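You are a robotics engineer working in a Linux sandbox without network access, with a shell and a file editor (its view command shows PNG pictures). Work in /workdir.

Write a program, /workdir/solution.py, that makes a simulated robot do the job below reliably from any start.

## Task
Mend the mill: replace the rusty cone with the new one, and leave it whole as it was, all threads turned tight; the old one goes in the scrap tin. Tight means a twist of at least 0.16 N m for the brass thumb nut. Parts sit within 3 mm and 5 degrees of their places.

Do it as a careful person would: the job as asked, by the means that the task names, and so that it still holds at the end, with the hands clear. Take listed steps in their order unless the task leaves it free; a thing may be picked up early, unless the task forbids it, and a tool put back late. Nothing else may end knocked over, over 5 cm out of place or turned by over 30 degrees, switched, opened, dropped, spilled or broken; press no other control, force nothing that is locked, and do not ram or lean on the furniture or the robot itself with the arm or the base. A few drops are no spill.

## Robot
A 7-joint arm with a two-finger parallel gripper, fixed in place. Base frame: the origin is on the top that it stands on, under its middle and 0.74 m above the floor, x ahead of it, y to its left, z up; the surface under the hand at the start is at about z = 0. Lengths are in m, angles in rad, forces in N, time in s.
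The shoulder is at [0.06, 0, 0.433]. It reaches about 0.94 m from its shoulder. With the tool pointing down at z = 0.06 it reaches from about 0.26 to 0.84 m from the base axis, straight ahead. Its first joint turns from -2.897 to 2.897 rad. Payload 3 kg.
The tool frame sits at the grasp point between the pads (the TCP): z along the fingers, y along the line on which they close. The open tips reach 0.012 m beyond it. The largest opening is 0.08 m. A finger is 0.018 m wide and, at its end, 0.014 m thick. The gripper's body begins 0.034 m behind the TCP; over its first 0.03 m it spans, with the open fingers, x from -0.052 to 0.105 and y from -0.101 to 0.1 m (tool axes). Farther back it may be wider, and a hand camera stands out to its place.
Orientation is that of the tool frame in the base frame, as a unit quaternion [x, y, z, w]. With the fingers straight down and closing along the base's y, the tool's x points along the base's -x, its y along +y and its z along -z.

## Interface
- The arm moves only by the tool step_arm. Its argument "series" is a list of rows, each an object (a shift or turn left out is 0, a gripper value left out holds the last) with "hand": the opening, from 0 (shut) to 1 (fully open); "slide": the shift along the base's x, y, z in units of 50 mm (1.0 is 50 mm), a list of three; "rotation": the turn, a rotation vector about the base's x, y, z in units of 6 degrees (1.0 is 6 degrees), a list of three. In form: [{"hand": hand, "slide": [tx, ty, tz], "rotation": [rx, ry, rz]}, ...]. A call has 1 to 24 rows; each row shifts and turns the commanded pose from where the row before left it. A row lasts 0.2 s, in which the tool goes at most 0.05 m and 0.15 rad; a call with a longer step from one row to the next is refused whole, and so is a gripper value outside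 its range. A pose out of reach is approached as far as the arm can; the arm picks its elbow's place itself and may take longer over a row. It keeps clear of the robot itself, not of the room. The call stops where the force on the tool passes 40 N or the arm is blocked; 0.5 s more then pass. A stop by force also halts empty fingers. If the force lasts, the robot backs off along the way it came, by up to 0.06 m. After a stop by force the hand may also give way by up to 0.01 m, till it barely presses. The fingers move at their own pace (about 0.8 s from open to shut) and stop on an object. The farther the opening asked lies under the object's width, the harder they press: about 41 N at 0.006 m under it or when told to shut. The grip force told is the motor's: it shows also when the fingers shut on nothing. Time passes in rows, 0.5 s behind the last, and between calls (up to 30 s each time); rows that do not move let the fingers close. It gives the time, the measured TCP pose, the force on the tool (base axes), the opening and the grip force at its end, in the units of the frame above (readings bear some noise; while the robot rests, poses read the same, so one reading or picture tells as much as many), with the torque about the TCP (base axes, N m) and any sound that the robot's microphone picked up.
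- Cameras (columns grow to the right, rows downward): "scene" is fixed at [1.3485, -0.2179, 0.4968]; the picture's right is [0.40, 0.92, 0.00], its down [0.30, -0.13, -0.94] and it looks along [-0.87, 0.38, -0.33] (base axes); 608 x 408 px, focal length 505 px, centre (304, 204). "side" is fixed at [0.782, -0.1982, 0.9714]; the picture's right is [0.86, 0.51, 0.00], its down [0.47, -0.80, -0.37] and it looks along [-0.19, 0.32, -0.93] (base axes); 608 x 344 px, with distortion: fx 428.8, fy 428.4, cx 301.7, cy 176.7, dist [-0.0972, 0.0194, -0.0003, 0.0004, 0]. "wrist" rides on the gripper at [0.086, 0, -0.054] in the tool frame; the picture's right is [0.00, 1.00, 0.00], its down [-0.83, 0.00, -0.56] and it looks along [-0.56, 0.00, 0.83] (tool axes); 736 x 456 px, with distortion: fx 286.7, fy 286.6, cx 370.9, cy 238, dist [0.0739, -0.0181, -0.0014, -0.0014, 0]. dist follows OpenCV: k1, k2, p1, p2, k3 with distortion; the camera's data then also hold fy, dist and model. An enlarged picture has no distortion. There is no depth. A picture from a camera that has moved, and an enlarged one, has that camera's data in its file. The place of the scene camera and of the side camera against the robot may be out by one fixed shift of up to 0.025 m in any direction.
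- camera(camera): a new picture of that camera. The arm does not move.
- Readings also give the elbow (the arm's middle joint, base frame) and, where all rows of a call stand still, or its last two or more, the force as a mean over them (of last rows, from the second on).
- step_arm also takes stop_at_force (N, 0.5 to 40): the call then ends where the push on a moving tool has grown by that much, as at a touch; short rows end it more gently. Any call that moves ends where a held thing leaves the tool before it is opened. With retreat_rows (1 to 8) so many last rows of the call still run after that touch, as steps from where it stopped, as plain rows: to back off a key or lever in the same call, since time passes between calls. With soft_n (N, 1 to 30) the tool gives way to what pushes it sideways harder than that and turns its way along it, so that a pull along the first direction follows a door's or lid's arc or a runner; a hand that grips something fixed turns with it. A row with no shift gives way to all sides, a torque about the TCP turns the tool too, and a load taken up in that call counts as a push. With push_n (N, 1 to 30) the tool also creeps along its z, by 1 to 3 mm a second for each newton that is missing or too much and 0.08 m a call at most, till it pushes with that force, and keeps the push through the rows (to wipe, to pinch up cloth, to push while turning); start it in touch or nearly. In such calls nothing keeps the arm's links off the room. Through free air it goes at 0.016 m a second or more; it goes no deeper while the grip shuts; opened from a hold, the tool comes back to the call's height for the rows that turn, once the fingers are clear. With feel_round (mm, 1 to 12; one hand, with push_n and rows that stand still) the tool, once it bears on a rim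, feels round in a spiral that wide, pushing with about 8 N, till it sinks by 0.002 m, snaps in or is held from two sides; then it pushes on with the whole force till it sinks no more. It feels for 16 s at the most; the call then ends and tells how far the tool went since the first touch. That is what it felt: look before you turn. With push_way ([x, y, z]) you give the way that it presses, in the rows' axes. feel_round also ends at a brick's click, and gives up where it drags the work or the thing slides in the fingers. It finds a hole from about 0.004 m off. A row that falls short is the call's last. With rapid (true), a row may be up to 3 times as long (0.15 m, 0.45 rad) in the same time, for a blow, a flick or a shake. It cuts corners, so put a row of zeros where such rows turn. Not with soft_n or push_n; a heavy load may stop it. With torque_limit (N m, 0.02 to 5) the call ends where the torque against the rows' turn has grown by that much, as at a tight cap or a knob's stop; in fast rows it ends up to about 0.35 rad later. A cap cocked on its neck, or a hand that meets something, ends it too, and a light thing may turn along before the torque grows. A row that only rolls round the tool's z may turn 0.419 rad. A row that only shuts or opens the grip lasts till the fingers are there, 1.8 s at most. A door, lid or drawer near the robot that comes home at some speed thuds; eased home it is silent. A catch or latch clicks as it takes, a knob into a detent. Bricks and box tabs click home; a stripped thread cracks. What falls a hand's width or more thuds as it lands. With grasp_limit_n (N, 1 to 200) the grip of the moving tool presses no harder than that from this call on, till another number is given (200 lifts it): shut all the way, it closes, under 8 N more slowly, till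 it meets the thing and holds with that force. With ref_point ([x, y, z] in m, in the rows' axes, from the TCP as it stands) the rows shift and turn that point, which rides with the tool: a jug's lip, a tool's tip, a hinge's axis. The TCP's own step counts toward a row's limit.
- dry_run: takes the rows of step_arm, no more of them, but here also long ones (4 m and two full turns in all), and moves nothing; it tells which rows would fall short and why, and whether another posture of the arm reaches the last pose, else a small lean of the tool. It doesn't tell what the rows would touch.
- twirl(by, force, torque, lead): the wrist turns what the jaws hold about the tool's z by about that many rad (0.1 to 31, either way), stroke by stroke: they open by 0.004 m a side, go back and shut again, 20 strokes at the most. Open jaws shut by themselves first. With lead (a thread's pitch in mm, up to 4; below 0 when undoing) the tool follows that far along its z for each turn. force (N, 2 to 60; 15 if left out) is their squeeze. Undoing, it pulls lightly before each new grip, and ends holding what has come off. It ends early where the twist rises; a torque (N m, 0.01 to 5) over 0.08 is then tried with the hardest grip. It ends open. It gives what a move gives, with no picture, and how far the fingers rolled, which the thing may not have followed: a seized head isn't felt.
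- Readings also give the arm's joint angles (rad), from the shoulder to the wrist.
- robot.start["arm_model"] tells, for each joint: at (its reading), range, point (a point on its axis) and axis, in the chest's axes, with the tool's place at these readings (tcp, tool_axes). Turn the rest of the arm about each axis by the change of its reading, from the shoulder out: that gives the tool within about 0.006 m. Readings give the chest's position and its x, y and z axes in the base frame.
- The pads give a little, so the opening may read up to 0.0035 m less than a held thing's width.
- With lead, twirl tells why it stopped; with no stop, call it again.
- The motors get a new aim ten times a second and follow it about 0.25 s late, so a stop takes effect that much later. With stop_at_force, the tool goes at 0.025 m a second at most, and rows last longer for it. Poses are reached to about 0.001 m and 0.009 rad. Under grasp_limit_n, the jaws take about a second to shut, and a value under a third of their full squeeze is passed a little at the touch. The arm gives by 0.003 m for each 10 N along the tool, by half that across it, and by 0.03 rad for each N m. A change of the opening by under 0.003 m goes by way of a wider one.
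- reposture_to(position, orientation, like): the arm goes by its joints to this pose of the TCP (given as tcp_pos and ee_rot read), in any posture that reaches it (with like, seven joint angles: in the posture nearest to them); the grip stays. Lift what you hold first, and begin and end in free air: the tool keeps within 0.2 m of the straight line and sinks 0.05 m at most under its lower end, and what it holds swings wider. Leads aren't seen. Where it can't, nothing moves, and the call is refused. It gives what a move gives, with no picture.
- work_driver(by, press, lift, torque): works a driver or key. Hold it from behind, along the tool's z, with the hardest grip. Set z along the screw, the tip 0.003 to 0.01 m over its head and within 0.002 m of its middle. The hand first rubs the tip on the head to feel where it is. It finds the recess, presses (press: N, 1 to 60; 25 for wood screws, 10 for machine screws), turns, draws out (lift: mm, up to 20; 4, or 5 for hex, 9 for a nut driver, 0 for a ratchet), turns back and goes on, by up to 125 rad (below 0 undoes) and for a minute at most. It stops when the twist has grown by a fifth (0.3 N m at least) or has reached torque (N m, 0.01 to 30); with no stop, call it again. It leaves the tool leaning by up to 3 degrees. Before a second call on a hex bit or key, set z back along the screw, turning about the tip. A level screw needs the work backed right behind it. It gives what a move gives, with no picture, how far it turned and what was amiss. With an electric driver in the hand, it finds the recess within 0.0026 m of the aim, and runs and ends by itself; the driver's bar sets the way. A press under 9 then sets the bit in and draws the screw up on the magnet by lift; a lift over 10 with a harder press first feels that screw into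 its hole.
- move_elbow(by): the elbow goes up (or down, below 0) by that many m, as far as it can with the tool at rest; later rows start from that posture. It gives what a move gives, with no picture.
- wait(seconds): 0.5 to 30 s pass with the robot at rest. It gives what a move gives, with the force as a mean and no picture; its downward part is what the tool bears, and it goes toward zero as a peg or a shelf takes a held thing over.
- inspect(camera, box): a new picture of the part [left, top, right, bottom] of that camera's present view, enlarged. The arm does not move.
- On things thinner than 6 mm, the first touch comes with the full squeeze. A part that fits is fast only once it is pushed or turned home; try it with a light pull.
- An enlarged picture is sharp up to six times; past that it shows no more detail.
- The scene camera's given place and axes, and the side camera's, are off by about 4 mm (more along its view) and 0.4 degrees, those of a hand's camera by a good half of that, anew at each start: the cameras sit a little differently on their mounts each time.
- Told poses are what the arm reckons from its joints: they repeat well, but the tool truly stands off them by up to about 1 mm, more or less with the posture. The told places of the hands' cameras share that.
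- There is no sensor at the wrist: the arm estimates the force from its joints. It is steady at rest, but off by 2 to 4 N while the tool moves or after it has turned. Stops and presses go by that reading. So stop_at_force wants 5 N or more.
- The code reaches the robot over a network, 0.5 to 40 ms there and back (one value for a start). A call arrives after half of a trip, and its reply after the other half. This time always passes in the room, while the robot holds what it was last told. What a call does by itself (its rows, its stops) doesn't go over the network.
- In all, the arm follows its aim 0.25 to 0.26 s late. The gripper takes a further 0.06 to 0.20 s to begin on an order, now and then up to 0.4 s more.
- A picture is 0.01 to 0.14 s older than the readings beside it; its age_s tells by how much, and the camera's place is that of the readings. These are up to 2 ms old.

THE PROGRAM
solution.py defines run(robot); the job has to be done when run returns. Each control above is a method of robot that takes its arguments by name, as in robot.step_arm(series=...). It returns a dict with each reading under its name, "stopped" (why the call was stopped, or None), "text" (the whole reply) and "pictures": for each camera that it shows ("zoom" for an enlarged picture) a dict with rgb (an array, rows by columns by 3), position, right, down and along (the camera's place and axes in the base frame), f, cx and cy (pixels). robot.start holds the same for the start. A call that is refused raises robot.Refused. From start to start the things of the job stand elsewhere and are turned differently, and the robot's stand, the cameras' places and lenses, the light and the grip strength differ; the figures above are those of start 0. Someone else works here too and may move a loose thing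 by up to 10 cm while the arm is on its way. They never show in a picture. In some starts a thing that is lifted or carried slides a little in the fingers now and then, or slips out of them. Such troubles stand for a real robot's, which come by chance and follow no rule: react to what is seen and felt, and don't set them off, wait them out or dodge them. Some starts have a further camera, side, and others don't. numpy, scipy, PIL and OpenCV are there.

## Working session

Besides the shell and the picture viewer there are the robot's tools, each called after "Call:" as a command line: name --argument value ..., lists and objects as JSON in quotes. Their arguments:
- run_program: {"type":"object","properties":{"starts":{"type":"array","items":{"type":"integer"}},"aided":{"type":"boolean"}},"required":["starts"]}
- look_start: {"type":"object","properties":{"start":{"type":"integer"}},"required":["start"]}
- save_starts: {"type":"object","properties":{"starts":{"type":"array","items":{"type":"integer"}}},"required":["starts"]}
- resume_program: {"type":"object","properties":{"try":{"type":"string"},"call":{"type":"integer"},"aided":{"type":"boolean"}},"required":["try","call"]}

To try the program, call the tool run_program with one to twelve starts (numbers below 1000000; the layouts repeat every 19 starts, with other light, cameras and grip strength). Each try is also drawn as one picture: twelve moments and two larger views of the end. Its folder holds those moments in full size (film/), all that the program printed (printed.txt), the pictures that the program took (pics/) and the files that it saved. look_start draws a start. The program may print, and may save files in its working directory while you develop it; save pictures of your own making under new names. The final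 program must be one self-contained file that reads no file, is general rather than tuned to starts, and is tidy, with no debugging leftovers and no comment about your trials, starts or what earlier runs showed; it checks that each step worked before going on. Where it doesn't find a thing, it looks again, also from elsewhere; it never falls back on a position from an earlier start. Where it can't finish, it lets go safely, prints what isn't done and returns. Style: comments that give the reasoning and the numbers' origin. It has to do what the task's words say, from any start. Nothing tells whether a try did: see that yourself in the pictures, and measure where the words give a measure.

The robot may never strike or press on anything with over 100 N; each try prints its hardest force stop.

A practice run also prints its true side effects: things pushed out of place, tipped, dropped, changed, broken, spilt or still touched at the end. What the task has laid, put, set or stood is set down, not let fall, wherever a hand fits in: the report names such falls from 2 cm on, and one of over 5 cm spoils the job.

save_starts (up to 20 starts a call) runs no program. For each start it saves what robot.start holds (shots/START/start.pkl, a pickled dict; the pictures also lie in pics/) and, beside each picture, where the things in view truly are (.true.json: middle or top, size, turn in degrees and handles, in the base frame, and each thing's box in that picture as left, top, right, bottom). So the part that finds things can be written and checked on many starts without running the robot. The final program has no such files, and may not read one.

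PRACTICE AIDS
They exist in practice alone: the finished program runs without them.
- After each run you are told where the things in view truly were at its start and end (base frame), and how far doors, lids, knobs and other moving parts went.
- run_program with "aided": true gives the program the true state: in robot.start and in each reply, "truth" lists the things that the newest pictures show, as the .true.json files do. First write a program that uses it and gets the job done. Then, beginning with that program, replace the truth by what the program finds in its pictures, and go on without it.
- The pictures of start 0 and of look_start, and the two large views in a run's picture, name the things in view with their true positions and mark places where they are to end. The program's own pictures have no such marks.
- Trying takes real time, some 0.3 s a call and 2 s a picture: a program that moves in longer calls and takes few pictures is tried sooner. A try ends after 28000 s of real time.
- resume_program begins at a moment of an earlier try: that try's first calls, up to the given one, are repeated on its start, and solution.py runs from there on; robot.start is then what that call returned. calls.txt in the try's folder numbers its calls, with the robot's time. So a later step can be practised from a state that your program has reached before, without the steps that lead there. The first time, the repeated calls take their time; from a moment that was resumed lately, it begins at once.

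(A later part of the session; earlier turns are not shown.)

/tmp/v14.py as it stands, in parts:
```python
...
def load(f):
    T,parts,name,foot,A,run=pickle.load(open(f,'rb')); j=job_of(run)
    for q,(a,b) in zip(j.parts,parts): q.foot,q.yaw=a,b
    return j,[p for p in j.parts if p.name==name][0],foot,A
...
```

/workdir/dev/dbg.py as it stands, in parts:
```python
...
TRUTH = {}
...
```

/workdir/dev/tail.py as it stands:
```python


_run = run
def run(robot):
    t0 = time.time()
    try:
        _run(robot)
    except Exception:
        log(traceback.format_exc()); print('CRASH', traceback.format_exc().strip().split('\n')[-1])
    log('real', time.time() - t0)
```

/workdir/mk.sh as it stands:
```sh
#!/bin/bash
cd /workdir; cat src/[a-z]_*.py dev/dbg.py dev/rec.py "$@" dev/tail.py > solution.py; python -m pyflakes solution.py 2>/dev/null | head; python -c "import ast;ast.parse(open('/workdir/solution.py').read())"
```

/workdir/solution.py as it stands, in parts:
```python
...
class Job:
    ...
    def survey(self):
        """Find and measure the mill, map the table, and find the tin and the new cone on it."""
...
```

```bash
cd /workdir && sed -n 905,1160p solution.py
```

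```text
# ---------------------------------------------------------------------------------------------
# The table: where it is bare, and where the hand has room
# ---------------------------------------------------------------------------------------------

TALL = 0.28         # what isn't table or a known part counts as being as tall as the leaflet

# The hand as balls (x, y, z, radius) in the tool frame: palm, box, camera with its bracket, wrist.
HAND = np.array([(0, y, z, 0.022) for y in np.linspace(-0.08, 0.08, 7) for z in (-0.055, -0.09)]
                + [(-0.04, 0, -0.066, 0.022), (0.094, 0, -0.071, 0.022), (0.06, 0, -0.1, 0.02),
                   (0, 0, -0.15, 0.06), (0, 0, -0.22, 0.07)])


def hand_balls(tcps, yaw, lean, opening):
    """Middles and radii of the balls that make up the hand and its fingers, for each place of the TCP."""
    fingers = [(0, side * (opening / 2 + y), z, 0.011)
               for side in (-1, 1) for y, z in ((0.005, 0.002), (0.016, -0.022))]
    balls = np.vstack([HAND, fingers])
    return np.asarray(tcps)[..., None, :] + balls[:, :3] @ hand_axes(yaw, lean).T, balls[:, 3]


def headroom(height, lean):
    """How far the hand's body keeps off the table, beyond 4 mm, with the TCP at that height."""
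    return np.min(height + HAND[:, :3] @ hand_axes(0, lean)[2] - HAND[:, 3]) - 0.004


def tint(rgb):
    """Red against blue and against green. The terms in green undo the camera's paling of bright things."""
    log, green = np.log(rgb + 8), rgb[..., 1] - 200
    return np.stack([log[..., 0] - log[..., 2] + 0.0027 * green, log[..., 0] - log[..., 1] + 0.001 * green], -1)


class Table:
    """Maps of the table round the mill, in cells of STEP out to REACH.

    bare: wood with nothing on it.  top: the table with what stands on it.  floor: beyond the table's edge.
    room, inland: the distance from the end of the bare wood, and from the floor.
    air: the distance from anything that may stand in the hand's way.
    """
    STEP, REACH = 0.005, 0.55

    def __init__(self, mill, pictures):
        """Map the bare wood round the mill from pictures in which the mill itself is blanked."""
        self.mill, self.cells = mill, grid(mill, self.REACH, self.STEP)
        self.distance = np.linalg.norm(self.cells - mill, axis=-1)
        wood, red, seen = 0, 0, 0
        for picture in pictures:
            rgb = picture.sample(self.cells, 1.0)
            shown = np.isfinite(rgb[..., 0])
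            # Most of what lies round the mill is table. Paper and tin are colder than it, the floor is redder.
            off = tint(rgb) - np.median(tint(rgb[shown & (self.distance < 0.22)]), axis=0)
            # In a patch of sun red is clipped, and only green against blue tells.
            sunlit = (rgb[..., 0] > 250) & (np.abs(off[..., 0] - off[..., 1]) < 0.03)
            wood = wood + (np.all((off > [-0.07, -0.04]) & (off < [0.11, 0.055]), -1) | sunlit)
            red, seen = red + np.all(off > [-0.07, 0.055], -1), seen + shown
        most = np.maximum(0.6 * seen, 1)
        # The mill's plate reaches out to 0.11 m. Close the specks of grain and glare, then keep only the wood that
        # hangs together with it: the leaflet's print has scraps of the same colour.
        self.bare = self.closed((wood >= most) | (self.distance < 0.112), 0.005) & (self.distance < self.REACH - 0.01)
        labels = ndimage.label(self.shrunk(self.bare, 0.02))[0]
        self.bare &= self.grown(labels == labels[len(labels) // 2, len(labels) // 2], 0.025)
        self.floor = self.grown(self.shrunk(self.closed(red >= most, 0.025) & (self.distance < 0.5), 0.08), 0.08)
        self.top = self.grown(self.closed(self.bare, 0.11), 0.015)      # closes over the tin, which is 0.17 m across
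        self.inland = -self.signed(self.floor)
        self.update([])

    def grown(self, mask, by):
        return ndimage.distance_transform_edt(~mask) * self.STEP <= by + 1e-9

    def shrunk(self, mask, by):
        return ~self.grown(~mask, by)

    def closed(self, mask, by):
        return self.shrunk(self.grown(mask, by), by)

    def signed(self, mask):
        """The distance of each cell from the mask's border; below 0 outside."""
        return (ndimage.distance_transform_edt(mask) - ndimage.distance_transform_edt(~mask)) * self.STEP

    def update(self, parts):
        """These parts are known by name from now on, so they are taken out of the map."""
        for solid in [solid for part in parts for solid in part.placed()]:
            self.bare |= (solid.beside(self.cells) < 0.022) & self.top
        self.room = self.signed(self.bare)
        self.air = self.signed(self.closed(self.bare | self.floor, 0.025))      # knots and shadows are flat

    def block(self, place):
        """Something unknown is in the way here."""
        self.bare &= np.linalg.norm(self.cells - at(place, 0), axis=-1) > 0.04
        self.update([])

    def lookup(self, field, points):
        index = np.round((np.asarray(points)[..., :2] - self.cells[0, 0, :2]) / self.STEP).astype(int)
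        index = np.clip(index, 0, len(field) - 1)
        return field[index[..., 0], index[..., 1]]

    def clearance(self, centres, radius, solids, slope=0.0):
        """Least distance of a set of balls from the solids and from all that isn't table.

        With a `slope`, the latter leans back so much per metre of height, from a foot that the map's blur widens.
        """
        beside = self.lookup(self.air, centres) + slope * (centres[..., 2] + 0.025)
        gaps = np.hypot(np.maximum(beside, 0), np.maximum(centres[..., 2] - TALL, 0))
        gaps = np.where(gaps > 0, gaps, beside)
        for solid in solids:
            beside, above = solid.beside(centres), centres[..., 2] - solid.top
            outside = np.hypot(np.maximum(beside, 0), np.maximum(above, 0))
            gaps = np.minimum(gaps, outside + np.minimum(np.maximum(beside, above), 0))
        return (gaps - radius).min(-1)

    def standing_room(self, part, feet, yaw, solids):
        """Least distance of the part, standing at each of these places, from the wood's end and the solids."""
        gaps = []
        for own in part.solids:
            centres = feet + own.x * heading(yaw)
            gaps.append(self.lookup(self.room, centres) - own.radius)
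            gaps += [solid.beside(centres) - own.radius for solid in solids]
        return np.min(gaps, 0)


# ---------------------------------------------------------------------------------------------
# The job
# ---------------------------------------------------------------------------------------------

ROLLS = np.array([1.3, -0.8, -2.9])     # ends and middle of the last joint's range, kept 0.7 rad off its stops
STROKE = ROLLS[0] - ROLLS[2]            # how far one grip turns the nut
LEAD = PITCH * STROKE / (2 * np.pi)     # and how far that moves it along the spindle
TWIST = 0.3                             # N m: the 0.16 asked for, with room for the error of the arm's estimate
LOOKOUT = 0.42                          # from this height the camera sees the table for 0.5 m round
BACK = 0.05                             # how far the fingers are drawn back from a part that they have stood up


class Job:
    def __init__(self, robot):
        self.robot, self.arm = robot, Arm(robot)
        self.eyes, self.kin = Eyes(robot, self.arm), self.arm.kin
        self.parts = make_parts()
        self.nut, self.crank, self.lid, self.hopper, self.rusty, self.new, self.tin, self.body = self.parts
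        self.mill, self.mill_yaw = None, 0.0        # the foot of the spindle's axis, and the way the crank points
        self.views, self.table = [], None           # the pictures that fix that axis, and the map round it
        self.hold = None                            # how the part that was last taken sits in the hand
        self.tight = None                           # the height of the tight nut's foot, as felt before undoing it

    # ----- Getting about -----

    def wound(self, yaw, place):
        """The same direction, with the whole turns that bring the last joint nearest to its middle."""
        middle = self.kin.bearing(place) - ROLLS[1]
        return middle + wrap(yaw - middle)

    def in_mill(self, part):
        return part.foot is not None and np.linalg.norm((part.foot - self.mill)[:2]) < 0.008

    def others(self, but):
        return [part for part in self.parts if part is not but and part.foot is not None]

    def solids(self, but, mill=True):
        """The solids that the hand has to miss; without the mill's own if the hand works on it."""
        hollow = but.foot is not None and self.in_tin(but.foot)
        return [solid for part in self.others(but) if mill or not self.in_mill(part)
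                for solid in part.placed(TIN_WALLS if hollow and part is self.tin else None)]

    def judge(self, hold, foot, yaw, solids):
        """The room of hand and forearm with the part at `foot`, and the joints' margin; both 0 if that can't be done.

        The room is a cautious one, below 0 over the leaflet's foot. The limit is its face, which leans back by 27
        degrees: a slope of 0.4 stays clear of that.
        """
        tcp = hold.tcp(foot, yaw)
        postures = [self.kin.posture(at(tcp, z), yaw, hold.lean) for z in (tcp[2], TALL)]
        if any(q is None for q in postures) or headroom(tcp[2], hold.lean) < 0:
            return 0.0, 0.0
        hand, forearm = hand_balls(tcp, yaw, hold.lean, hold.opening), self.kin.forearm(postures[0])
        room, limit = (min(self.table.clearance(*balls, solids, slope) for balls in (hand, forearm))
                       for slope in (0.0, 0.4))
        if limit < 0 or np.any(forearm[0][:, 2] < forearm[1] + 0.01):
            return 0.0, 0.0
        return room, min(map(self.kin.margin, postures))

    def travel(self, place, yaw, lean=0.0):
        """Straight up, then across to above `place`, as low as lets the hand and its load clear everything."""
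        arm, hangs = self.arm, self.hold.hangs if self.arm.holding else 0.0
        legs = [(*arm.aim[:2], arm.yaw, arm.lean), (*place[:2], yaw, lean)]
        if abs(lean - arm.lean) > 0.01 and abs(yaw - arm.yaw) > 0.5:        # only the upright hand can turn all round
            legs[1:1] = [(*self.within_reach(at(leg, 0))[:2], leg[2], 0.0) for leg in legs if abs(leg[3]) > 0.01]
        way = np.vstack([np.linspace(start, end, 12) for start, end in zip(legs, legs[1:])])
        # The finger tips clear the crank's knob (0.197 m) by 0.035 m, and a load clears the spindle by 8 mm.
        height = max(0.245, SPINDLE_TOP + 0.008 + hangs)
        if np.abs(way[:, 3]).max() > deg(47):       # the wrist then hangs lower than the fingers
            height = TALL + 0.1
        elif (self.table.lookup(self.table.air, way).min() < 0.09
              or min(self.table.clearance(*hand_balls(at(pose, height), *pose[2:], 0.05), []) for pose in way) < 0.02):
            height = TALL + max(0.02, hangs)
        if arm.aim[2] < height - 0.002:
            arm.move(at(arm.aim, height), speed=0.08)
        for leg in legs[1:]:
            arm.move(at(leg, height), *leg[2:])
            arm.raise_elbow()

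    def within_reach(self, place):
        """The nearest place at which the hand can turn all round: 0.4 to 0.66 m from the shoulder's axis.

        It also stays within 0.34 m of the mill: the camera sweeps 0.13 m more, and the wall may be only 0.5 m off.
        """
        off = at(place - self.mill, 0)
        place = place - off * (1 - 0.34 / max(np.linalg.norm(off), 0.34))
        distance = np.clip(np.linalg.norm((place - self.kin.shoulder)[:2]), 0.4, 0.66)
        return at(self.kin.shoulder + distance * heading(self.kin.bearing(place)), place[2])

    def stand_over(self, place):
        """Take the hand as nearly over that place as it can turn all round; a long way leads round the robot."""
        start, goal = self.kin.bearing(self.arm.aim), self.kin.bearing(place)
        for way in np.linspace(start, goal, int(abs(goal - start) / 1.2) + 2)[1:-1]:
            self.travel(self.kin.shoulder + 0.5 * heading(way), way)
        self.travel(self.within_reach(place), goal)
        return self.arm.aim

    def attempt(self, action):
        """Gives what the action gives; False, with the hand back up, if the empty hand is blocked on its way."""
        try:
            return action()
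        except Blocked:
            if self.arm.holding:
                raise
            self.arm.line(at(self.arm.aim, TALL + 0.05), speed=0.05)
            return False

    def orbit(self, place):
        """Three enlarged pictures of that place, taken at a slant of 40 degrees from three sides."""
        arm, pictures, height = self.arm, [], TALL + 0.02
        arm.move(at(arm.aim, max(arm.aim[2], height)))
        back = min(0.67 * (height - place[2]), 0.55 * np.linalg.norm((place - self.kin.shoulder)[:2]))
        for way in self.kin.bearing(place) - ROLLS[1] + np.array([1.8, 0, -1.8]):
            view = self.within_reach(at(place, height) - back * heading(way))
            yaw = self.wound(np.arctan2(*(place - view)[1::-1]), view)
            arm.move(view, np.clip(yaw, *self.kin.bearing(view) - ROLLS[::2] + [-0.3, 0.3]), 0.0)
            arm.raise_elbow()
            pictures.append(self.eyes.zoom(ring(place + UP * 0.02, 0.07), 0.01, finest=1700))
        return pictures

    def all_round(self, place, take):
        """Three pictures from that place, which between them see all sides."""
        arm, pictures = self.arm, []
        arm.move(place, lean=0.0)
        yaws = self.kin.bearing(place) - ROLLS
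        for yaw in sorted(yaws, reverse=bool(arm.yaw > yaws[1])):
            arm.roll(yaw - arm.yaw, pace=0.25)
            pictures.append(take())
        if place[2] > TALL:
            arm.raise_elbow()
        return pictures

    # ----- Finding things -----

    def find_mill(self):
```

```bash
cd /workdir && cat dev/e27.py | head -50; echo -----; cat dev/base.py | head -40; echo -----; sed -n 608,685p solution.py; sed -n 410,460p solution.py; sed -n 222,256p runs/056_start4204/calls.txt | awk '{printf "%s:%d:%s ", $1,$2,substr($4,1,3)}'; echo;  sed -n 125,160p runs/056_start4211/calls.txt | awk '{printf "%s:%d:%s ", $1,$2,substr($4,1,3)}'; echo; ls runs/056_start4204/pics | grep png | tr '\n' ' '
```

```text
def state(j, part):
    j.robot.camera(camera='scene'); j.robot.camera(camera='wrist'); t = TRUTH[NAMES[part.name]]
    return 'at %s tilt %s z %s' % (np.round(t['centre'] - j.mill, 3), t['tilt'], t['foot_top_z'])

def lay(j, rng, mode):
    a, h, robot = j.arm, j.hold, j.robot
    lean, z = (deg(-21), 0.05) if mode != 'over' else (deg(-80), 0.115)
    then = Hold(h.part, lean, h.part.grip._replace(point=at(h.grip, z)))
    place = j.parking_place(then, a.yaw + rng.uniform(-2.5, 2.5))
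    if not place: raise Blocked('no place')
    foot, yaw = place
    j.travel(then.tcp(foot, yaw), yaw, lean); a.move(then.tcp(foot, yaw), speed=0.1)
    a.fingers(0.02); a.read(robot.wait(seconds=1)); a.move(a.aim - 0.04 * a.R[:, 2] , speed=0.03)
    a.read(robot.wait(seconds=2)); a.holding = None
    raise Dropped(h.part.name)

SIDE = [0]
_rescues = Job.rescues
def _rs(self, part, foot, axes):
    R = _rescues(self, part, foot, axes)
    if part is self.hopper and 0.2 < axes[2, 2] < 0.6 and SIDE[0] == 2:
        SIDE[0] = 0; yaw = self.wound(np.arctan2(axes[1, 2], axes[0, 2]), foot); local = turn(-UP * yaw) @ axes
        point = turn([0, np.arccos(axes[2, 2]), 0]) @ part.grip.point; hull = part.shape.points @ local.T - point; P = []
        for lean, last in product(deg([0, 10]), deg([70, 62])):
            first = Hold(part, lean, part.grip._replace(point=point)); swing = turn([0, last - lean, 0]); z = -(hull @ swing[2]).min()
            then = Hold(part, last, part.grip._replace(point=at(swing @ point, z))); then.hangs = 0.08
            if self.judge(first, foot, yaw, self.solids(part))[1] and headroom(z, last) > 0: P.append((yaw, first, then))
        log('FLIP', len(P), z)
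        return P or R
    if part is self.hopper and 0.2 < axes[2, 2] < 0.6 and SIDE[0]:
        F = [r for r in R if SIDE[0] * (axes[:, 2] @ heading(r[0])) > 0]
        return F or R
    return R
Job.rescues = _rs
def _run0(robot):
    global say
    say = lambda *a: log('SAY', *a)
    j = Job(robot); a = j.arm; rng = np.random.default_rng(int(float(np.asarray(robot.start['pictures']['wrist']['rgb']).sum() % 99973)))
    j.survey(); j.tight = j.height_of(j.nut); j.unscrew(j.tight)
    for part in j.parts[:3]: j.carry(part, j.park)
    part = j.hopper
    for mode in ('flip', 'flip'):
        todo = [mode]; t0 = a.reply['clock']; SIDE[0] = {'side-': -1, 'side+': 1, 'flip': 2}[mode]
        def deliver():
            if todo:
                try: lay(j, rng, todo.pop())
                except Blocked as e:
                    log('DROPTEST', part.name, mode, 'skipped', e)
                except Dropped:
-----
import numpy as np, cv2, pickle, time
from scipy.spatial.transform import Rotation as Rot
np.set_printoptions(precision=4,suppress=True,linewidth=160)
def down(yaw):
    # tool x (camera side) points along -[cos yaw, sin yaw]
    return Rot.from_euler('z',yaw)*Rot.from_quat([0,1,0,0])
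class Arm:
    verbose=False
    def __init__(s,robot):
        s.cams={}; s.r=robot; s.last=robot.start; s.upd(robot.start); s.sync()
    def sync(s): s.cp=s.p.copy(); s.cR=s.R
    def upd(s,r):
        if 'tcp_pos' in r:
            s.last=r; s.p=np.array(r['tcp_pos']); s.R=Rot.from_quat(r['ee_rot'])
        return r
    def rows(s,p,R,v=0.04,w=0.14,hand=None):
        d=np.array(p)-s.cp; rv=(R*s.cR.inv()).as_rotvec()
        n=max(1,int(np.ceil(max(np.linalg.norm(d)/v,np.linalg.norm(rv)/w))))
        row={'slide':list(d/n/0.05),'rotation':list(rv/n/np.radians(6))}
        if hand is not None: row['hand']=hand
        return [row]*n
    def go(s,p,R=None,v=0.04,w=0.14,hand=None,**kw):
        R=s.cR if R is None else R
        rows=s.rows(p,R,v,w,hand)
        for i in range(0,len(rows),24):
            r=s.upd(s.r.step_arm(series=rows[i:i+24],**kw))
            if r['stopped']: print('STOP',r['stopped'][:75]); break
        if r['stopped']: s.sync()
        else: s.cp=np.array(p,float); s.cR=R
        if s.verbose or r['stopped'] or kw: print('go',np.array(p),'err',np.round((s.p-p)*1e3,1),np.degrees((s.R*R.inv()).as_rotvec()).round(1),'F',r['ft_force'],'T',r['wrist_torque'],'gap',r['finger_gap'],'q7',r['joint angles'][6])
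        return r
    def grip(s,gap,**kw):
        r=s.upd(s.r.step_arm(series=[{'hand':gap/0.08}],**kw))
        print('grip',gap,'->',r['finger_gap'],r['gripper_force'],s.p,'F',r['ft_force'],'T',r['wrist_torque'],r['stopped'])
        return r
    def roll(s,ang,dz=0,step=0.4,**kw):
        n=int(np.ceil(abs(ang)/step))
        r=s.upd(s.r.step_arm(series=[{'slide':[0,0,dz/n/0.05],'rotation':[0,0,ang/n/np.radians(6)]}]*n,**kw))
        if r['stopped']: print('STOP',r['stopped'][:75]); s.sync()
        else: s.cp=s.cp+[0,0,dz]; s.cR=Rot.from_euler('z',ang)*s.cR
-----
# ---------------------------------------------------------------------------------------------

TIPS = 0.0125           # how far the finger tips reach past the TCP
CORNER = 0.0155         # and how far below it the corner of a leaning finger may be
SPINDLE_TOP = 0.185
NUT_REST = 0.182        # the foot of the loose nut, where it rests on the thread's start
BOX_TOP = 0.078         # the board that tops the mill's wooden box
TIN_FLOOR = 0.004
PITCH = 0.00125         # the spindle's thread is an M8


def wall(radius, low, high, cue, count=48):
    """A cylinder's outline: the near half of its lower edge and the far half of its upper edge."""
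    return Edges.circle(low, radius, cue, 1, count) + Edges.circle(high, radius, cue, -1, count)


def frame(half_x, half_y, z, cue, side=0, share=0.7, count=6):
    """The middle `share` of each of a level rectangle's sides."""
    corners = np.array([[1, -1, 1], [1, 1, 1], [-1, 1, 1], [-1, -1, 1]]) * [half_x, half_y, z]
    sides = [Edges.line(a + (b - a) * (1 - share) / 2, b - (b - a) * (1 - share) / 2, cue, side, count)
             for a, b in zip(corners, np.roll(corners, -1, 0))]
    return sum(sides[1:], sides[0])


def bar(start, end, half, low, high, cue):
    """The outline of a flat bar along x."""
    sides = [Edges.line((a, y, z), (b, y, z), cue, side, 12)
             for a, b, y in ((start, end, -half), (end, start, half)) for z, side in ((low, 1), (high, -1))]
    return sum(sides[1:], sides[0])


# The edges by which a standing part is recognised and placed exactly.
NUT_TOP = Edges.circle(0.0153, 0.01455, BRASS, -1) + Edges.circle(0.016, 0.00415, DARK, 0, 24)
NUT_EDGES = NUT_TOP + Edges.circle(0.006, 0.01455, BRASS, 1)
CRANK_ARM = bar(0.021, 0.05, 0.0065, 0.0005, 0.0045, DARK)
CRANK_HUB = wall(0.015, 0.001, 0.0148, DARK)
LID_EDGES = wall(0.046, 0.007, 0.008, BLUE, 72)
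HOPPER_EDGES = (wall(0.044, 0.032, 0.047, BRASS, 72) + Edges.circle(0.047, 0.0423, ANY, 1, 72)
                + Edges.circle(0.034, 0.0423, ANY, -1, 72) + Edges.circle(0.007, 0.015, ANY, -1, 24))
CONE_BORE = Edges.circle(0.09, 0.0042, DARK, 0, 32)
TIN_OUTLINE = frame(0.063, 0.053, 0.004, BLUE, 1) + frame(0.064, 0.054, 0.029, BLUE, -1)
TIN_EDGES = frame(0.064, 0.054, 0.029, STEEL, count=8)
BODY_EDGES = frame(0.075, 0.075, 0.012, ANY, count=10) + frame(0.059, 0.059, BOX_TOP, ANY, count=10)


def drum(cue, *profile, x=0.0):
    """A convex body of revolution through the points (height, radius)."""
    return cue, np.vstack([ring((x, 0, height), radius) for height, radius in profile])


def tipped(*angles):
    """Rotation vectors, in degrees, that tip a part about its y."""
    return [(0, angle, 0) for angle in angles]


# The shapes by which a fallen part is found. It stands, leans on something, or lies on its side or its back.
# The odd tilts follow from the profiles: the hopper lies on its flange and its bowl at 66 degrees, a cone at 97.
NUT_SHAPE = Shape(tipped(0, 25, 90, 180), 35,
                  [drum(BRASS, (0, 0.0072), (0.006, 0.0072)), drum(BRASS, (0.006, 0.0146), (0.016, 0.0146))],
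                  top=[(DARK, 0.016, 0.0042)], underside=[(DARK, 0, 0.0042), (ANY, 0, 0.0072)])
CRANK_SHAPE = Shape(tipped(0, -20, 20, 165) + [(angle, 0, 0) for angle in (-90, 90)], 35,
                    [drum(DARK, (0, 0.015), (0.016, 0.015)),
                     (DARK, np.array(list(product((0, 0.08), (-0.0065, 0.0065), (0, 0.005))))),
                     drum(ANY, (0.008, 0.012), (0.03, 0.012), (0.038, 0.006), x=0.072)])
LID_SHAPE = Shape(tipped(0, 15, 33, 165, 180), 82,
                  [drum(BLUE, (0, 0.0385), (0.006, 0.0385)), drum(BLUE, (0.006, 0.0457), (0.0085, 0.0457)),
                   drum(BLUE, (0.0085, 0.015), (0.023, 0.015))],
                  top=[(DARK, 0.023, 0.0105), (ANY, 0.023, 0.015)],
                  underside=[(DARK, 0.006, 0.0105), (ANY, 0, 0.0355), (ANY, 0, 0.0385)])
HOPPER_SHAPE = Shape(tipped(0, 11, 28, 47, 66, 180), 25,
                     [drum(BRASS, (0, 0.03), (0.01, 0.03)), drum(BRASS, (0.012, 0.02), (0.032, 0.044), (0.047, 0.044))],
                     top=[(ANY, 0.047, 0.0423)])
CONE_SHAPE = Shape(tipped(0, 20, 75, 97), 20,
                   [drum(ANY, (0, 0.0177), (0.003, 0.0177), (0.027, 0.0092)),
                    drum(ANY, (0.027, 0.0092), (0.074, 0.0092)), drum(ANY, (0.074, 0.0075), (0.09, 0.0075))],
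                   top=[(DARK, 0.09, 0.0042)], underside=[(DARK, 0, 0.0042)])


class Shape:
    """A part as convex bodies (cue, points), whose outline is known however it lies.

    tilts: the ways in which it comes to rest, in degrees.  rights: from up to this tilt it falls upright.
    top, underside: the circles (cue, height, radius) that mark these faces.
    """

    def __init__(self, tilts, rights, bodies, top=(), underside=()):
        self.tilts, self.rights, self.bodies = tilts, deg(rights), bodies
        self.marks = {1: top, -1: underside}
        self.points = np.vstack([points for _, points in bodies])
        self.middle = self.points.mean(0)
        self.round = np.linalg.norm(self.middle[:2]) < 0.001

    def resting(self, axes):
        """The shift that lays it, so turned, on the ground with its middle over the origin."""
        return -at(axes @ self.middle, (self.points @ axes[2]).min())

    def posed(self, shift, axes, eye):
        """Its outline and its marks as seen from `eye`, a point every 4 mm."""
        view = np.linalg.svd((shift - eye)[None])[2]        # the line of sight and two directions across it

        def flat(points):
            local = (points - eye) @ view.T
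            return (local[:, 1:] / np.abs(local[:, :1])).astype(np.float32)

        bodies = [shift + points @ axes.T for _, points in self.bodies]
        outlines = [body[cv2.convexHull(flat(body), returnPoints=False)[:, 0]] for body in bodies]
        loops = [(cue, loop, [flat(other) for other in outlines if other is not loop])
                 for (cue, _), loop in zip(self.bodies, outlines)]
        facing = axes[:, 2] @ (eye - shift) / np.linalg.norm(eye - shift)
        for cue, z, radius in self.marks[np.sign(facing)] if abs(facing) > 0.35 else ():    # not seen edge on
            loops.append((cue, shift + ring(UP * z, radius) @ axes.T, []))
        found = []
        for cue, loop, others in loops:
            sides = np.roll(loop, -1, 0) - loop
            ends = np.cumsum(np.r_[0, np.linalg.norm(np.cross(sides, view[0]), axis=1)])
            lengths = np.linspace(0, ends[-1], max(int(ends[-1] / 0.004), 12), endpoint=False) + 1e-6
            side = np.searchsorted(ends, lengths) - 1
            points = loop[side] + sides[side] * ((lengths - ends[side]) / np.diff(ends)[side])[:, None]
            normals = np.cross(sides[side], points - eye)
            normals /= np.linalg.norm(normals, axis=1)[:, None]
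            normals *= np.sign(np.sum(normals * (points - loop.mean(0)), 1))[:, None]
            # A body's outline is the part's only where no other of its bodies lies just outside.
            for point, normal, spot in zip(points, normals, flat(points + 0.001 * normals)):
                if all(cv2.pointPolygonTest(other, spot.tolist(), False) < 0 for other in others):
                    found.append((point, normal, cue))
        points, outward, cues = np.array(found).transpose(1, 0, 2)
        outward = outward * [1, 1, 0] / np.linalg.norm(outward[:, :2], axis=1)[:, None]
        return Edges(points, outward, cues, np.zeros(len(points)))

222:387:ste 223:387:ins 224:394:ste 225:396:ste 226:396:ins 227:400:ste 228:400:ins 229:405:ste 230:405:ins 231:416:ste 232:421:ste 233:422:ste 234:425:ste 235:427:ste 236:432:ste 237:437:ste 238:440:ste 239:442:ste 240:447:ste 241:449:ste 242:450:ste 243:452:ste 244:452:ins 245:454:ste 246:454:ins 247:457:ste 248:457:ins 249:463:ste 250:464:ste 251:464:ins 252:469:ste 253:469:ins 254:474:ste 255:474:ins 256:484:ste 
125:200:ste 126:201:ste 127:201:ste 128:204:ste 129:205:ste 130:208:ste 131:211:ste 132:212:ste 133:214:ste 134:215:ste 135:217:ste 136:217:ins 137:219:ste 138:219:ins 139:222:ste 140:222:ins 141:234:ste 142:235:ste 143:236:ste 144:238:ste 145:238:ins 146:240:ste 147:240:ins 148:243:ste 149:243:ins 150:248:ste 151:250:ste 152:251:ste 153:252:ste 154:255:ste 155:256:ste 156:257:ste 157:257:ste 158:258:ste 159:260:ste 160:261:ste 
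000_scene.png 000_side.png 000_wrist.png 001_wrist.png 004_wrist.png 006_wrist.png 009_wrist.png 014_zoom.png 016_zoom.png 018_zoom.png 022_wrist.png 024_wrist.png 027_wrist.png 031_zoom.png 036_zoom.png 042_zoom.png 045_zoom.png 047_zoom.png 152_zoom.png 155_zoom.png 157_zoom.png 161_zoom.png 163_zoom.png 165_zoom.png 170_zoom.png 172_zoom.png 232_zoom.png 246_zoom.png 248_zoom.png 258_zoom.png 260_zoom.png 262_zoom.png 265_zoom.png 267_zoom.png 270_zoom.png 286_zoom.png 288_zoom.png 290_zoom.png 293_zoom.png 295_zoom.png 297_zoom.png 302_zoom.png 304_zoom.png 306_zoom.png 310_zoom.png 312_zoom.png 315_zoom.png 322_zoom.png 324_zoom.png 326_zoom.png 330_zoom.png 332_zoom.png 334_zoom.png 338_zoom.png 341_zoom.png 343_zoom.png 347_zoom.png 349_zoom.png 351_zoom.png 359_zoom.png 361_zoom.png 363_zoom.png 375_zoom.png 377_zoom.png 382_zoom.png 387_zoom.png 389_zoom.png 393_zoom.png 397_zoom.png 399_zoom.png 401_zoom.png 407_zoom.png 409_zoom.png 411_zoom.png 414_zoom.png 416_zoom.png 418_zoom.png 423_zoom.png 425_zoom.png 427_zoom.png 431_zoom.png 433_zoom.png 435_zoom.png 441_zoom.png 443_zoom.png 445_zoom.png 449_zoom.png 451_zoom.png 453_zoom.png 457_zoom.png 460_zoom.png 462_zoom.png 467_zoom.png 469_zoom.png 471_zoom.png 
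```

```bash
cd /workdir && cat > /tmp/mont.py <<'E'
import sys
from PIL import Image
d=sys.argv[1]; fs=sys.argv[3:]; cols=int(sys.argv[2])
ims=[Image.open(f'{d}/pics/{f}_zoom.png').convert('RGB') for f in fs]
W,H=420,300
out=Image.new('RGB',(W*cols,H*((len(ims)+cols-1)//cols)))
for i,im in enumerate(ims):
    im.thumbnail((W,H)); out.paste(im,((i%cols)*W,(i//cols)*H))
out.save('/tmp/m.png')
E
python3 /tmp/mont.py runs/056_start4204 3 265 267 270 293 295 297 ; sed -n 205,223p runs/056_start4204/calls.txt | awk '{printf "%s:%d:%s ", $1,$2,substr($4,1,3)}'; echo; cat runs/056_start4204/pics/265_zoom.json | head -c 700; echo; sed -n 810,883p solution.py
```

```text
205:364:ste 206:365:ste 207:366:ste 208:366:ins 209:368:ste 210:368:ins 211:368:ste 212:371:ste 213:372:ste 214:376:ste 215:377:ste 216:380:ste 217:381:ste 218:383:ste 219:383:ins 220:385:ste 221:385:ins 222:387:ste 223:387:ins 
{"position": [0.5052, 0.5719, 0.3539], "right": [0.2245, -0.9744, -0.0001], "down": [-0.8057, -0.1857, 0.5624], "along": [-0.5481, -0.1261, -0.8269], "f": 652.6, "cx": 365.8, "cy": 297.7, "age_s": 0.039}
class Eyes:
    """Pictures of the wrist camera, corrected for the way it truly sits on its mount."""

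    def __init__(self, robot, arm):
        self.robot, self.arm = robot, arm
        self.error = np.zeros(6)        # shift and turn of the camera, in its own axes
        # One whole picture tells the lens and its told place on the hand, by which enlargements are aimed.
        self.lens = Picture(robot.camera(camera="wrist")["pictures"]["wrist"])
        self.offset = self.lens.axes.T @ (self.lens.position - arm.p)
        self.mount = arm.R.T @ self.lens.axes

    def develop(self, data):
        """The picture with its camera's place corrected, and without the fingers."""
        arm, picture = self.arm, Picture(data)
        # The camera's told place and the TCP's disagree by up to 1 mm. What counts is where things are to the TCP.
        picture.told = arm.p + picture.axes @ self.offset, picture.axes
        picture.correct(self.error)
        for side in (-1, 1):
            for layers in FINGER:
                corners = [(x, side * (arm.gap / 2 + y), z) for z, *span in layers for y in span for x in (-0.01, 0.01)]
                picture.blank(arm.p + np.array(corners) @ arm.R.T)
        return picture

    def look(self):
        return self.develop(self.robot.camera(camera="wrist")["pictures"]["wrist"])

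    def zoom(self, points, margin, finest=4500):
        """An enlarged picture of the points and `margin` metres round them."""
        lens = self.lens
        lens.axes = self.arm.R @ self.mount
        lens.position = self.arm.p + lens.axes @ self.offset
        pixel = np.clip(lens.pixel(points), 0, lens.size)
        scale = lens.focal[0] / np.linalg.norm(np.mean(points, 0) - lens.position)
        # Up to five times and `finest` px/m: more only stretches the edges that the fits look for.
        part = np.max((np.ptp(pixel, axis=0) + 2 * margin * scale) / lens.size)
        half = lens.size / 2 * np.clip(part, max(0.2, scale / finest), 1)
        middle = np.clip((pixel.min(0) + pixel.max(0)) / 2, half, lens.size - half)
        box = [int(round(side)) for side in np.r_[middle - half, middle + half]]
        return self.develop(self.robot.inspect(camera="wrist", box=box)["pictures"]["zoom"])

    def calibrate(self, views, nut, lid):
        """Find the camera's error and the mill's axis from views of the nut and the lid; None if they don't fit.

        As the hand turns about the mill, a camera error turns with it and the mill does not.
        """
        found = []
        for picture in views:
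            shift, share = fit(picture, LID_EDGES, lambda x: (lid + x, np.eye(3)), [0.008, 0.008, 0.0])
            nudge, nut_share = fit(picture, NUT_TOP, level(nut + shift, 0), [0.003, 0.003])
            for index, edges, foot, good in ((0, LID_EDGES, lid + shift, share > 0.45),
                                             (1, NUT_TOP, nut + shift + at(nudge, 0), nut_share > 0.45)):
                if good:
                    shown, normal = edges.seen(picture, foot, np.eye(3))
                    pixel, real = trace(picture, foot + shown.points, normal, shown.cue, 3)
                    found.append((picture, index, shown.points[real], normal[real], pixel[real]))
        if min(sum(index == kind for _, index, *_ in found) for kind in (0, 1)) < len(views) - 1:
            return None

        def misses(x):
            feet = lid + at(x[6:8], 0), nut + at(x[8:10], 0)
            return np.concatenate([np.sum((picture.correct(x[:6]).pixel(feet[index] + points) - pixel) * normal, 1)
                                   for picture, index, points, normal, pixel in found])

        # The mount is out by some 3 mm and 0.25 degrees, and the mill's place is left free.
        # An edge point is trusted to 2.5 px; those that are far off lose their weight round by round.
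        spread, x, weights = np.array([0.003] * 3 + [deg(0.25)] * 3 + [0.05] * 4), np.zeros(10), 1.0
        for _ in range(4):
            x = least_squares(lambda y: np.r_[0.4 * weights * misses(y), y / spread], x, x_scale=1e-3).x
            weights = 1 / np.sqrt(1 + misses(x) ** 2)
        if np.median(np.abs(misses(x))) > 1.0:
            return None
        self.error = x[:6]
        return nut[:2] + x[8:10]
```

View /tmp/m.png

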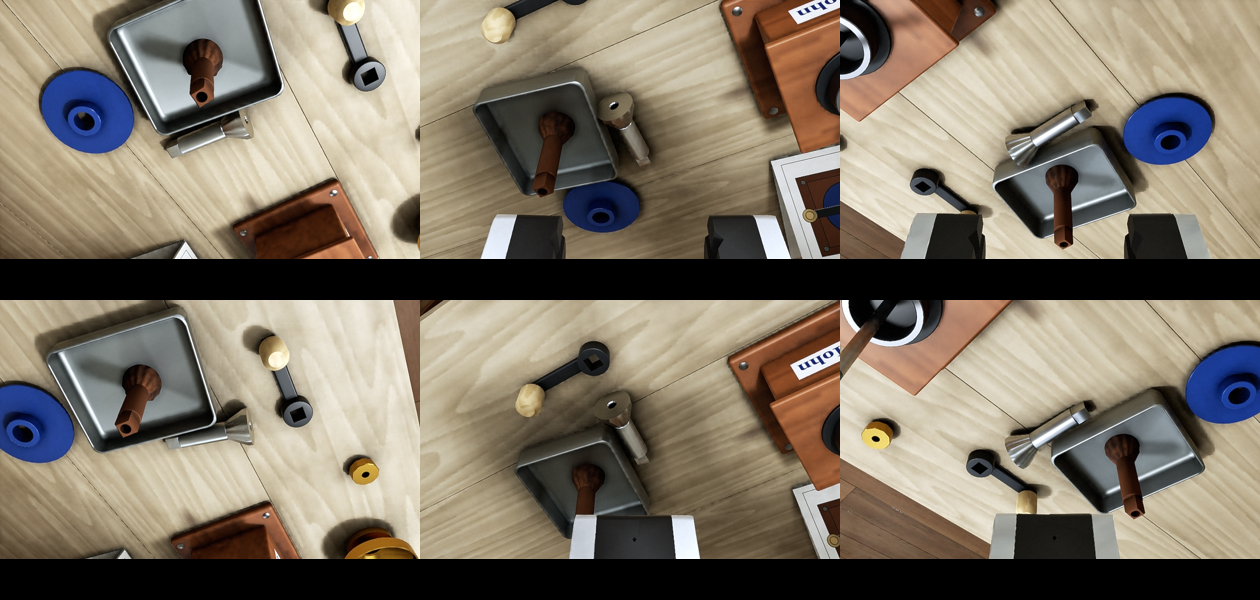

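```bash
cd /workdir && python3 - <<'E'
import json,glob,numpy as np,os
np.set_printoptions(precision=3,suppress=True)
for run,lo,hi in (('056_start4211',60,175),('056_start4204',225,262)):
    print(run)
    for f in sorted(glob.glob(f'runs/{run}/pics/*_zoom.json')):
        n=int(os.path.basename(f)[:3])
        if lo<=n<=hi:
            d=json.load(open(f)); p=np.array(d['position']); a=np.array(d['along'])
            print(' ',n,p,'looks at',(p-a*p[2]/a[2])[:2])
E
sed -n 112,136p runs/056_start4211/calls.txt | awk '{printf "%s:%.1f:%s ", $1,$2,substr($4,1,3)}'; echo; sed -n 1563,1606p solution.py; sed -n 686,717p solution.py
```

```text
056_start4211
  163 [0.429 0.12  0.384] looks at [ 0.523 -0.123]
  165 [ 0.407 -0.027  0.384] looks at [0.567 0.181]
  167 [0.544 0.029 0.384] looks at [0.286 0.065]
  173 [0.319 0.286 0.384] looks at [0.524 0.121]
  175 [0.374 0.148 0.384] looks at [0.409 0.406]
056_start4204
  232 [0.459 0.614 0.35 ] looks at [0.29  0.444]
  246 [0.233 0.415 0.229] looks at [0.389 0.416]
  248 [0.233 0.415 0.164] looks at [0.345 0.416]
  258 [0.236 0.44  0.384] looks at [0.487 0.363]
  260 [0.34  0.332 0.384] looks at [0.275 0.586]
  262 [0.379 0.475 0.385] looks at [0.194 0.293]
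112:175.0:ste 113:175.7:ste 114:176.4:ste 115:177.5:ste 116:180.0:ste 117:181.9:ste 118:183.8:ste 119:185.9:ste 120:191.1:ste 121:192.2:ste 122:193.3:ste 123:196.9:ste 124:198.8:ste 125:200.0:ste 126:201.1:ste 127:201.8:ste 128:204.7:ste 129:205.8:ste 130:208.7:ste 131:211.0:ste 132:212.3:ste 133:214.6:ste 134:215.7:ste 135:217.4:ste 136:217.4:ins 

    # ----- The scrap tin -----

    def in_tin(self, point):
        """True if the point is inside the tin, 8 mm or more from its walls."""
        tin = self.tin
        return tin.foot is not None and np.all(np.abs((point - tin.foot) @ turn(UP * tin.yaw)) < (0.055, 0.045, 0.035))

    def tin_place(self, hold):
        """A place on the tin's floor, as near its middle as the arm's reach allows, and the hand's yaw; or None."""
        tin, ranked = self.tin, []
        inward = -heading(self.kin.bearing(tin.foot))
        for shift in (0.0, 0.024):      # the floor's shorter half is 0.052 m, the cone's radius 0.018 m
            foot = at(tin.foot + shift * inward, TIN_FLOOR)
            for yaw in self.kin.bearing(foot) - np.linspace(ROLLS[0], ROLLS[2], 15):
                room, ease = self.judge(hold, foot, yaw, self.solids(hold.part))
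                if room > 0.005:
                    ranked.append((min(room, 0.03) + 0.04 * min(ease, 0.7) - 0.2 * shift, tuple(foot), yaw))
        return (np.array(max(ranked)[1]), max(ranked)[2]) if ranked else None

    def into_tin(self):
        """Stand the held cone in the tin. False if the tin isn't where it was, or too far for this hold."""
        place = self.tin_place(self.hold)
        if place:
            self.travel(self.hold.tcp(*place), place[1], self.hold.lean)
            place = self.eyes.check(self.tin, 0.015) and self.tin_place(self.hold)
        return bool(place) and self.set_down(*place)

    def scrap(self):
        """Take the rusty cone out and stand it in the tin. Leaning the hand, fingers outward, reaches a far tin."""
        for _ in range(3):
            leans = [lean for lean in deg([0, -15, -30]) if self.tin_place(Hold(self.rusty, lean))]
            if not leans:
                raise Trouble("the hand has no room at the tin")
            if self.carry(self.rusty, self.into_tin, leans[0]):
                return
            self.carry(self.rusty, self.park)
            self.find(self.tin, lambda: self.glance(self.tin))
            self.table.update([self.tin])
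        raise Trouble("the rusty cone could not be set down in the tin")

    # ----- Work on the mill -----

    def thread(self, seat):
class Solid(NamedTuple):
    """An upright box with the given half sizes, widened all round by `radius`; without them it is a cylinder."""
    x: float
    y: float
    radius: float
    top: float
    half: tuple = (0.0, 0.0)
    yaw: float = 0.0

    def beside(self, points):
        """The level distance of the points from it; below 0 inside."""
        off = np.abs((points[..., :2] - self[:2]) @ turn(UP * self.yaw)[:2, :2]) - self.half
        return np.linalg.norm(np.maximum(off, 0), axis=-1) + np.minimum(off.max(-1), 0) - self.radius

    def hull(self, bottom):
        """Points round it, 3 mm off, from that height up."""
        corners = product((-self.half[0], self.half[0]), (-self.half[1], self.half[1]), (bottom, self.top))
        centres = [at(self, 0) + turn(UP * self.yaw) @ corner for corner in set(corners)]
        return np.vstack([ring(centre, self.radius + 0.003, 12) for centre in centres])


TIN_WALLS = ([Solid(x, 0, 0.003, 0.03, (0, 0.053)) for x in (-0.063, 0.063)]
             + [Solid(0, y, 0.003, 0.03, (0.063, 0)) for y in (-0.053, 0.053)])


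class Grip(NamedTuple):
    """A way to hold a part."""
    point: np.ndarray       # the TCP, from the foot of the standing part, in axes that turn with the hand
    width: float            # the opening that is read on it
    opening: float          # of the fingers as they come down round it
    lean: float = 0.0       # of the hand against the part's axis
    slack: float = np.pi    # how far that lean may differ
```

```bash
cd /workdir && cat > dev/e29.py <<'E'

def _run0(robot):
    r = robot.start
    print('tcp', r['tcp_pos'], 'gap', r['finger_gap'], 'stopped', r['stopped'], 'clock', r['clock'])
    robot.camera(camera='wrist'); robot.camera(camera='scene')
    for k in range(6):
        t = TRUTH.get('hopper lid'); print(t and (t['centre'], t['tilt']))
        robot.wait(seconds=0.5); TRUTH.pop('hopper lid', None); robot.camera(camera='wrist')
E
./mk.sh dev/e29.py
```

```text
(no output)
```

Call:
resume_program --try "056_start4211" --call 130 --aided true

```text
start 4211: the program ran to its end; ended at 215 s after 14 calls; force stops 0; side effects: pm lid is still touched; picture: runs/057_start4211/film.png
truly, at the start (base frame, m): new cone middle [0.498, 0.441, 0.045], turned -77.0 degrees; brass hopper middle [0.445, 0.262, 0.117], turned 45.0 degrees; hopper lid middle [0.445, 0.262, 0.146], turned 45.0 degrees; mill crank middle [0.47, 0.286, 0.176], turned 45.0 degrees; brass thumb nut middle [0.445, 0.262, 0.182], turned 45.0 degrees; scrap top [0.651, 0.377, 0.004], turned 155.0 degrees; poppy mill leaflet middle [0.288, 0.483, 0.133], turned 52.0 degrees
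truly, at the end (base frame, m): new cone middle [0.498, 0.441, 0.045], turned -77.0 degrees; brass hopper middle [0.445, 0.262, 0.117], turned 45.0 degrees; hopper lid middle [0.445, 0.262, 0.233], turned 45.0 degrees; mill crank middle [0.666, 0.226, 0.019], turned 46.0 degrees; brass thumb nut middle [0.52, 0.112, 0.008], turned 21.0 degrees; rusty cone middle [0.445, 0.261, 0.128], turned 46.0 degrees; scrap top [0.651, 0.377, 0.004], turned 155.0 degrees; poppy mill leaflet middle [0.288, 0.483, 0.133], turned 52.0 degrees; scrap tin middle [0.651, 0.377, 0.015], turned 155.0 degrees
tcp [0.4458, 0.2616, 0.2447] gap 0.0293 stopped None clock 208.7
([0.445, 0.261, 0.233], 0)
([0.445, 0.262, 0.233], 0)
([0.445, 0.262, 0.233], 0)
([0.445, 0.262, 0.233], 0)
([0.445, 0.262, 0.233], 0)
([0.445, 0.262, 0.233], 0)
```

```bash
cd /workdir && cp bak/final2.py solution.py && cat dev/off.py | head -50; python3 - <<'E'
import glob,os,re
best={}
for f in sorted(glob.glob('runs/*/survey.pkl')):
    m=re.match(r'runs/(\d+)_start(\d+)',f); best[int(m[2])%19]=f
for k in sorted(best): print(k,best[k].split('/')[1],end='; ')
print(); print(4204%19,4211%19, sorted(map(int,os.listdir('shots')))); print(os.cpu_count())
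E
```

```text
import sys, json, glob, re, pickle, os
def src(*names):
    g = {}
    exec(compile(''.join(open('/workdir/src/%s.py' % n).read() for n in names), 'src', 'exec'), g); return g
import numpy as np, cv2
np.set_printoptions(precision=4, suppress=True, linewidth=190)
def data(path):
    c = json.load(open(path.replace('.png', '.json'))); c['rgb'] = cv2.imread(path)[:, :, ::-1].copy(); return c
def truths(s):
    th = {}
    for f in glob.glob(f'/workdir/shots/{s%19}/pics/*.true.json'):
        for t in json.load(open(f))['things']: th[t['name']] = t
    return th
def start(s): return pickle.load(open(f'/workdir/shots/{s%19}/start.pkl', 'rb'))
def tagged(run):
    """pictures of a survey run by tag"""
    files = sorted(f for f in glob.glob(run + '/pics/*.png') if 'scene' not in f and 'side' not in f and '/000_' not in f)
    tags = [l.split()[1] for l in open(run + '/log.txt') if l.startswith('PIC')]
    out = {}
    for f, t in zip(files, tags): out.setdefault(t, []).append(f)
    return out
RUNS = sorted(glob.glob('/workdir/runs/01[78]_start*'), key=lambda r: int(r.split('start')[-1]))
def num(r): return int(r.split('start')[-1])
def sheet(tiles, cols, out='/workdir/m.png', scale=1):
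    tiles = [np.clip(t, 0, 255).astype(np.uint8) if t.ndim == 3 else np.dstack([np.clip(t, 0, 255).astype(np.uint8)] * 3) for t in tiles]
    h = max(t.shape[0] for t in tiles); w = max(t.shape[1] for t in tiles)
    tiles = [np.pad(t, ((0, h - t.shape[0] + 2), (0, w - t.shape[1] + 2), (0, 0))) for t in tiles]
    while len(tiles) % cols: tiles.append(0 * tiles[0])
    im = np.vstack([np.hstack(tiles[i:i + cols]) for i in range(0, len(tiles), cols)])[:, :, ::-1]
    if scale != 1: im = cv2.resize(im, None, fx=scale, fy=scale, interpolation=cv2.INTER_AREA if scale < 1 else cv2.INTER_LINEAR)
    cv2.imwrite(out, im)
0 049_start95; 1 048_start20; 2 049_start97; 3 043_start60; 4 049_start99; 5 049_start100; 6 049_start101; 7 049_start102; 8 049_start103; 9 049_start104; 10 049_start105; 11 049_start106; 12 048_start31; 13 049_start108; 14 046_start33; 15 048_start34; 16 045_start73; 17 049_start93; 18 048_start37; 
5 12 [0, 1, 2, 3, 4, 5, 6, 7, 8, 9, 10, 11, 12, 13, 14, 15, 16, 17, 18]
2
```

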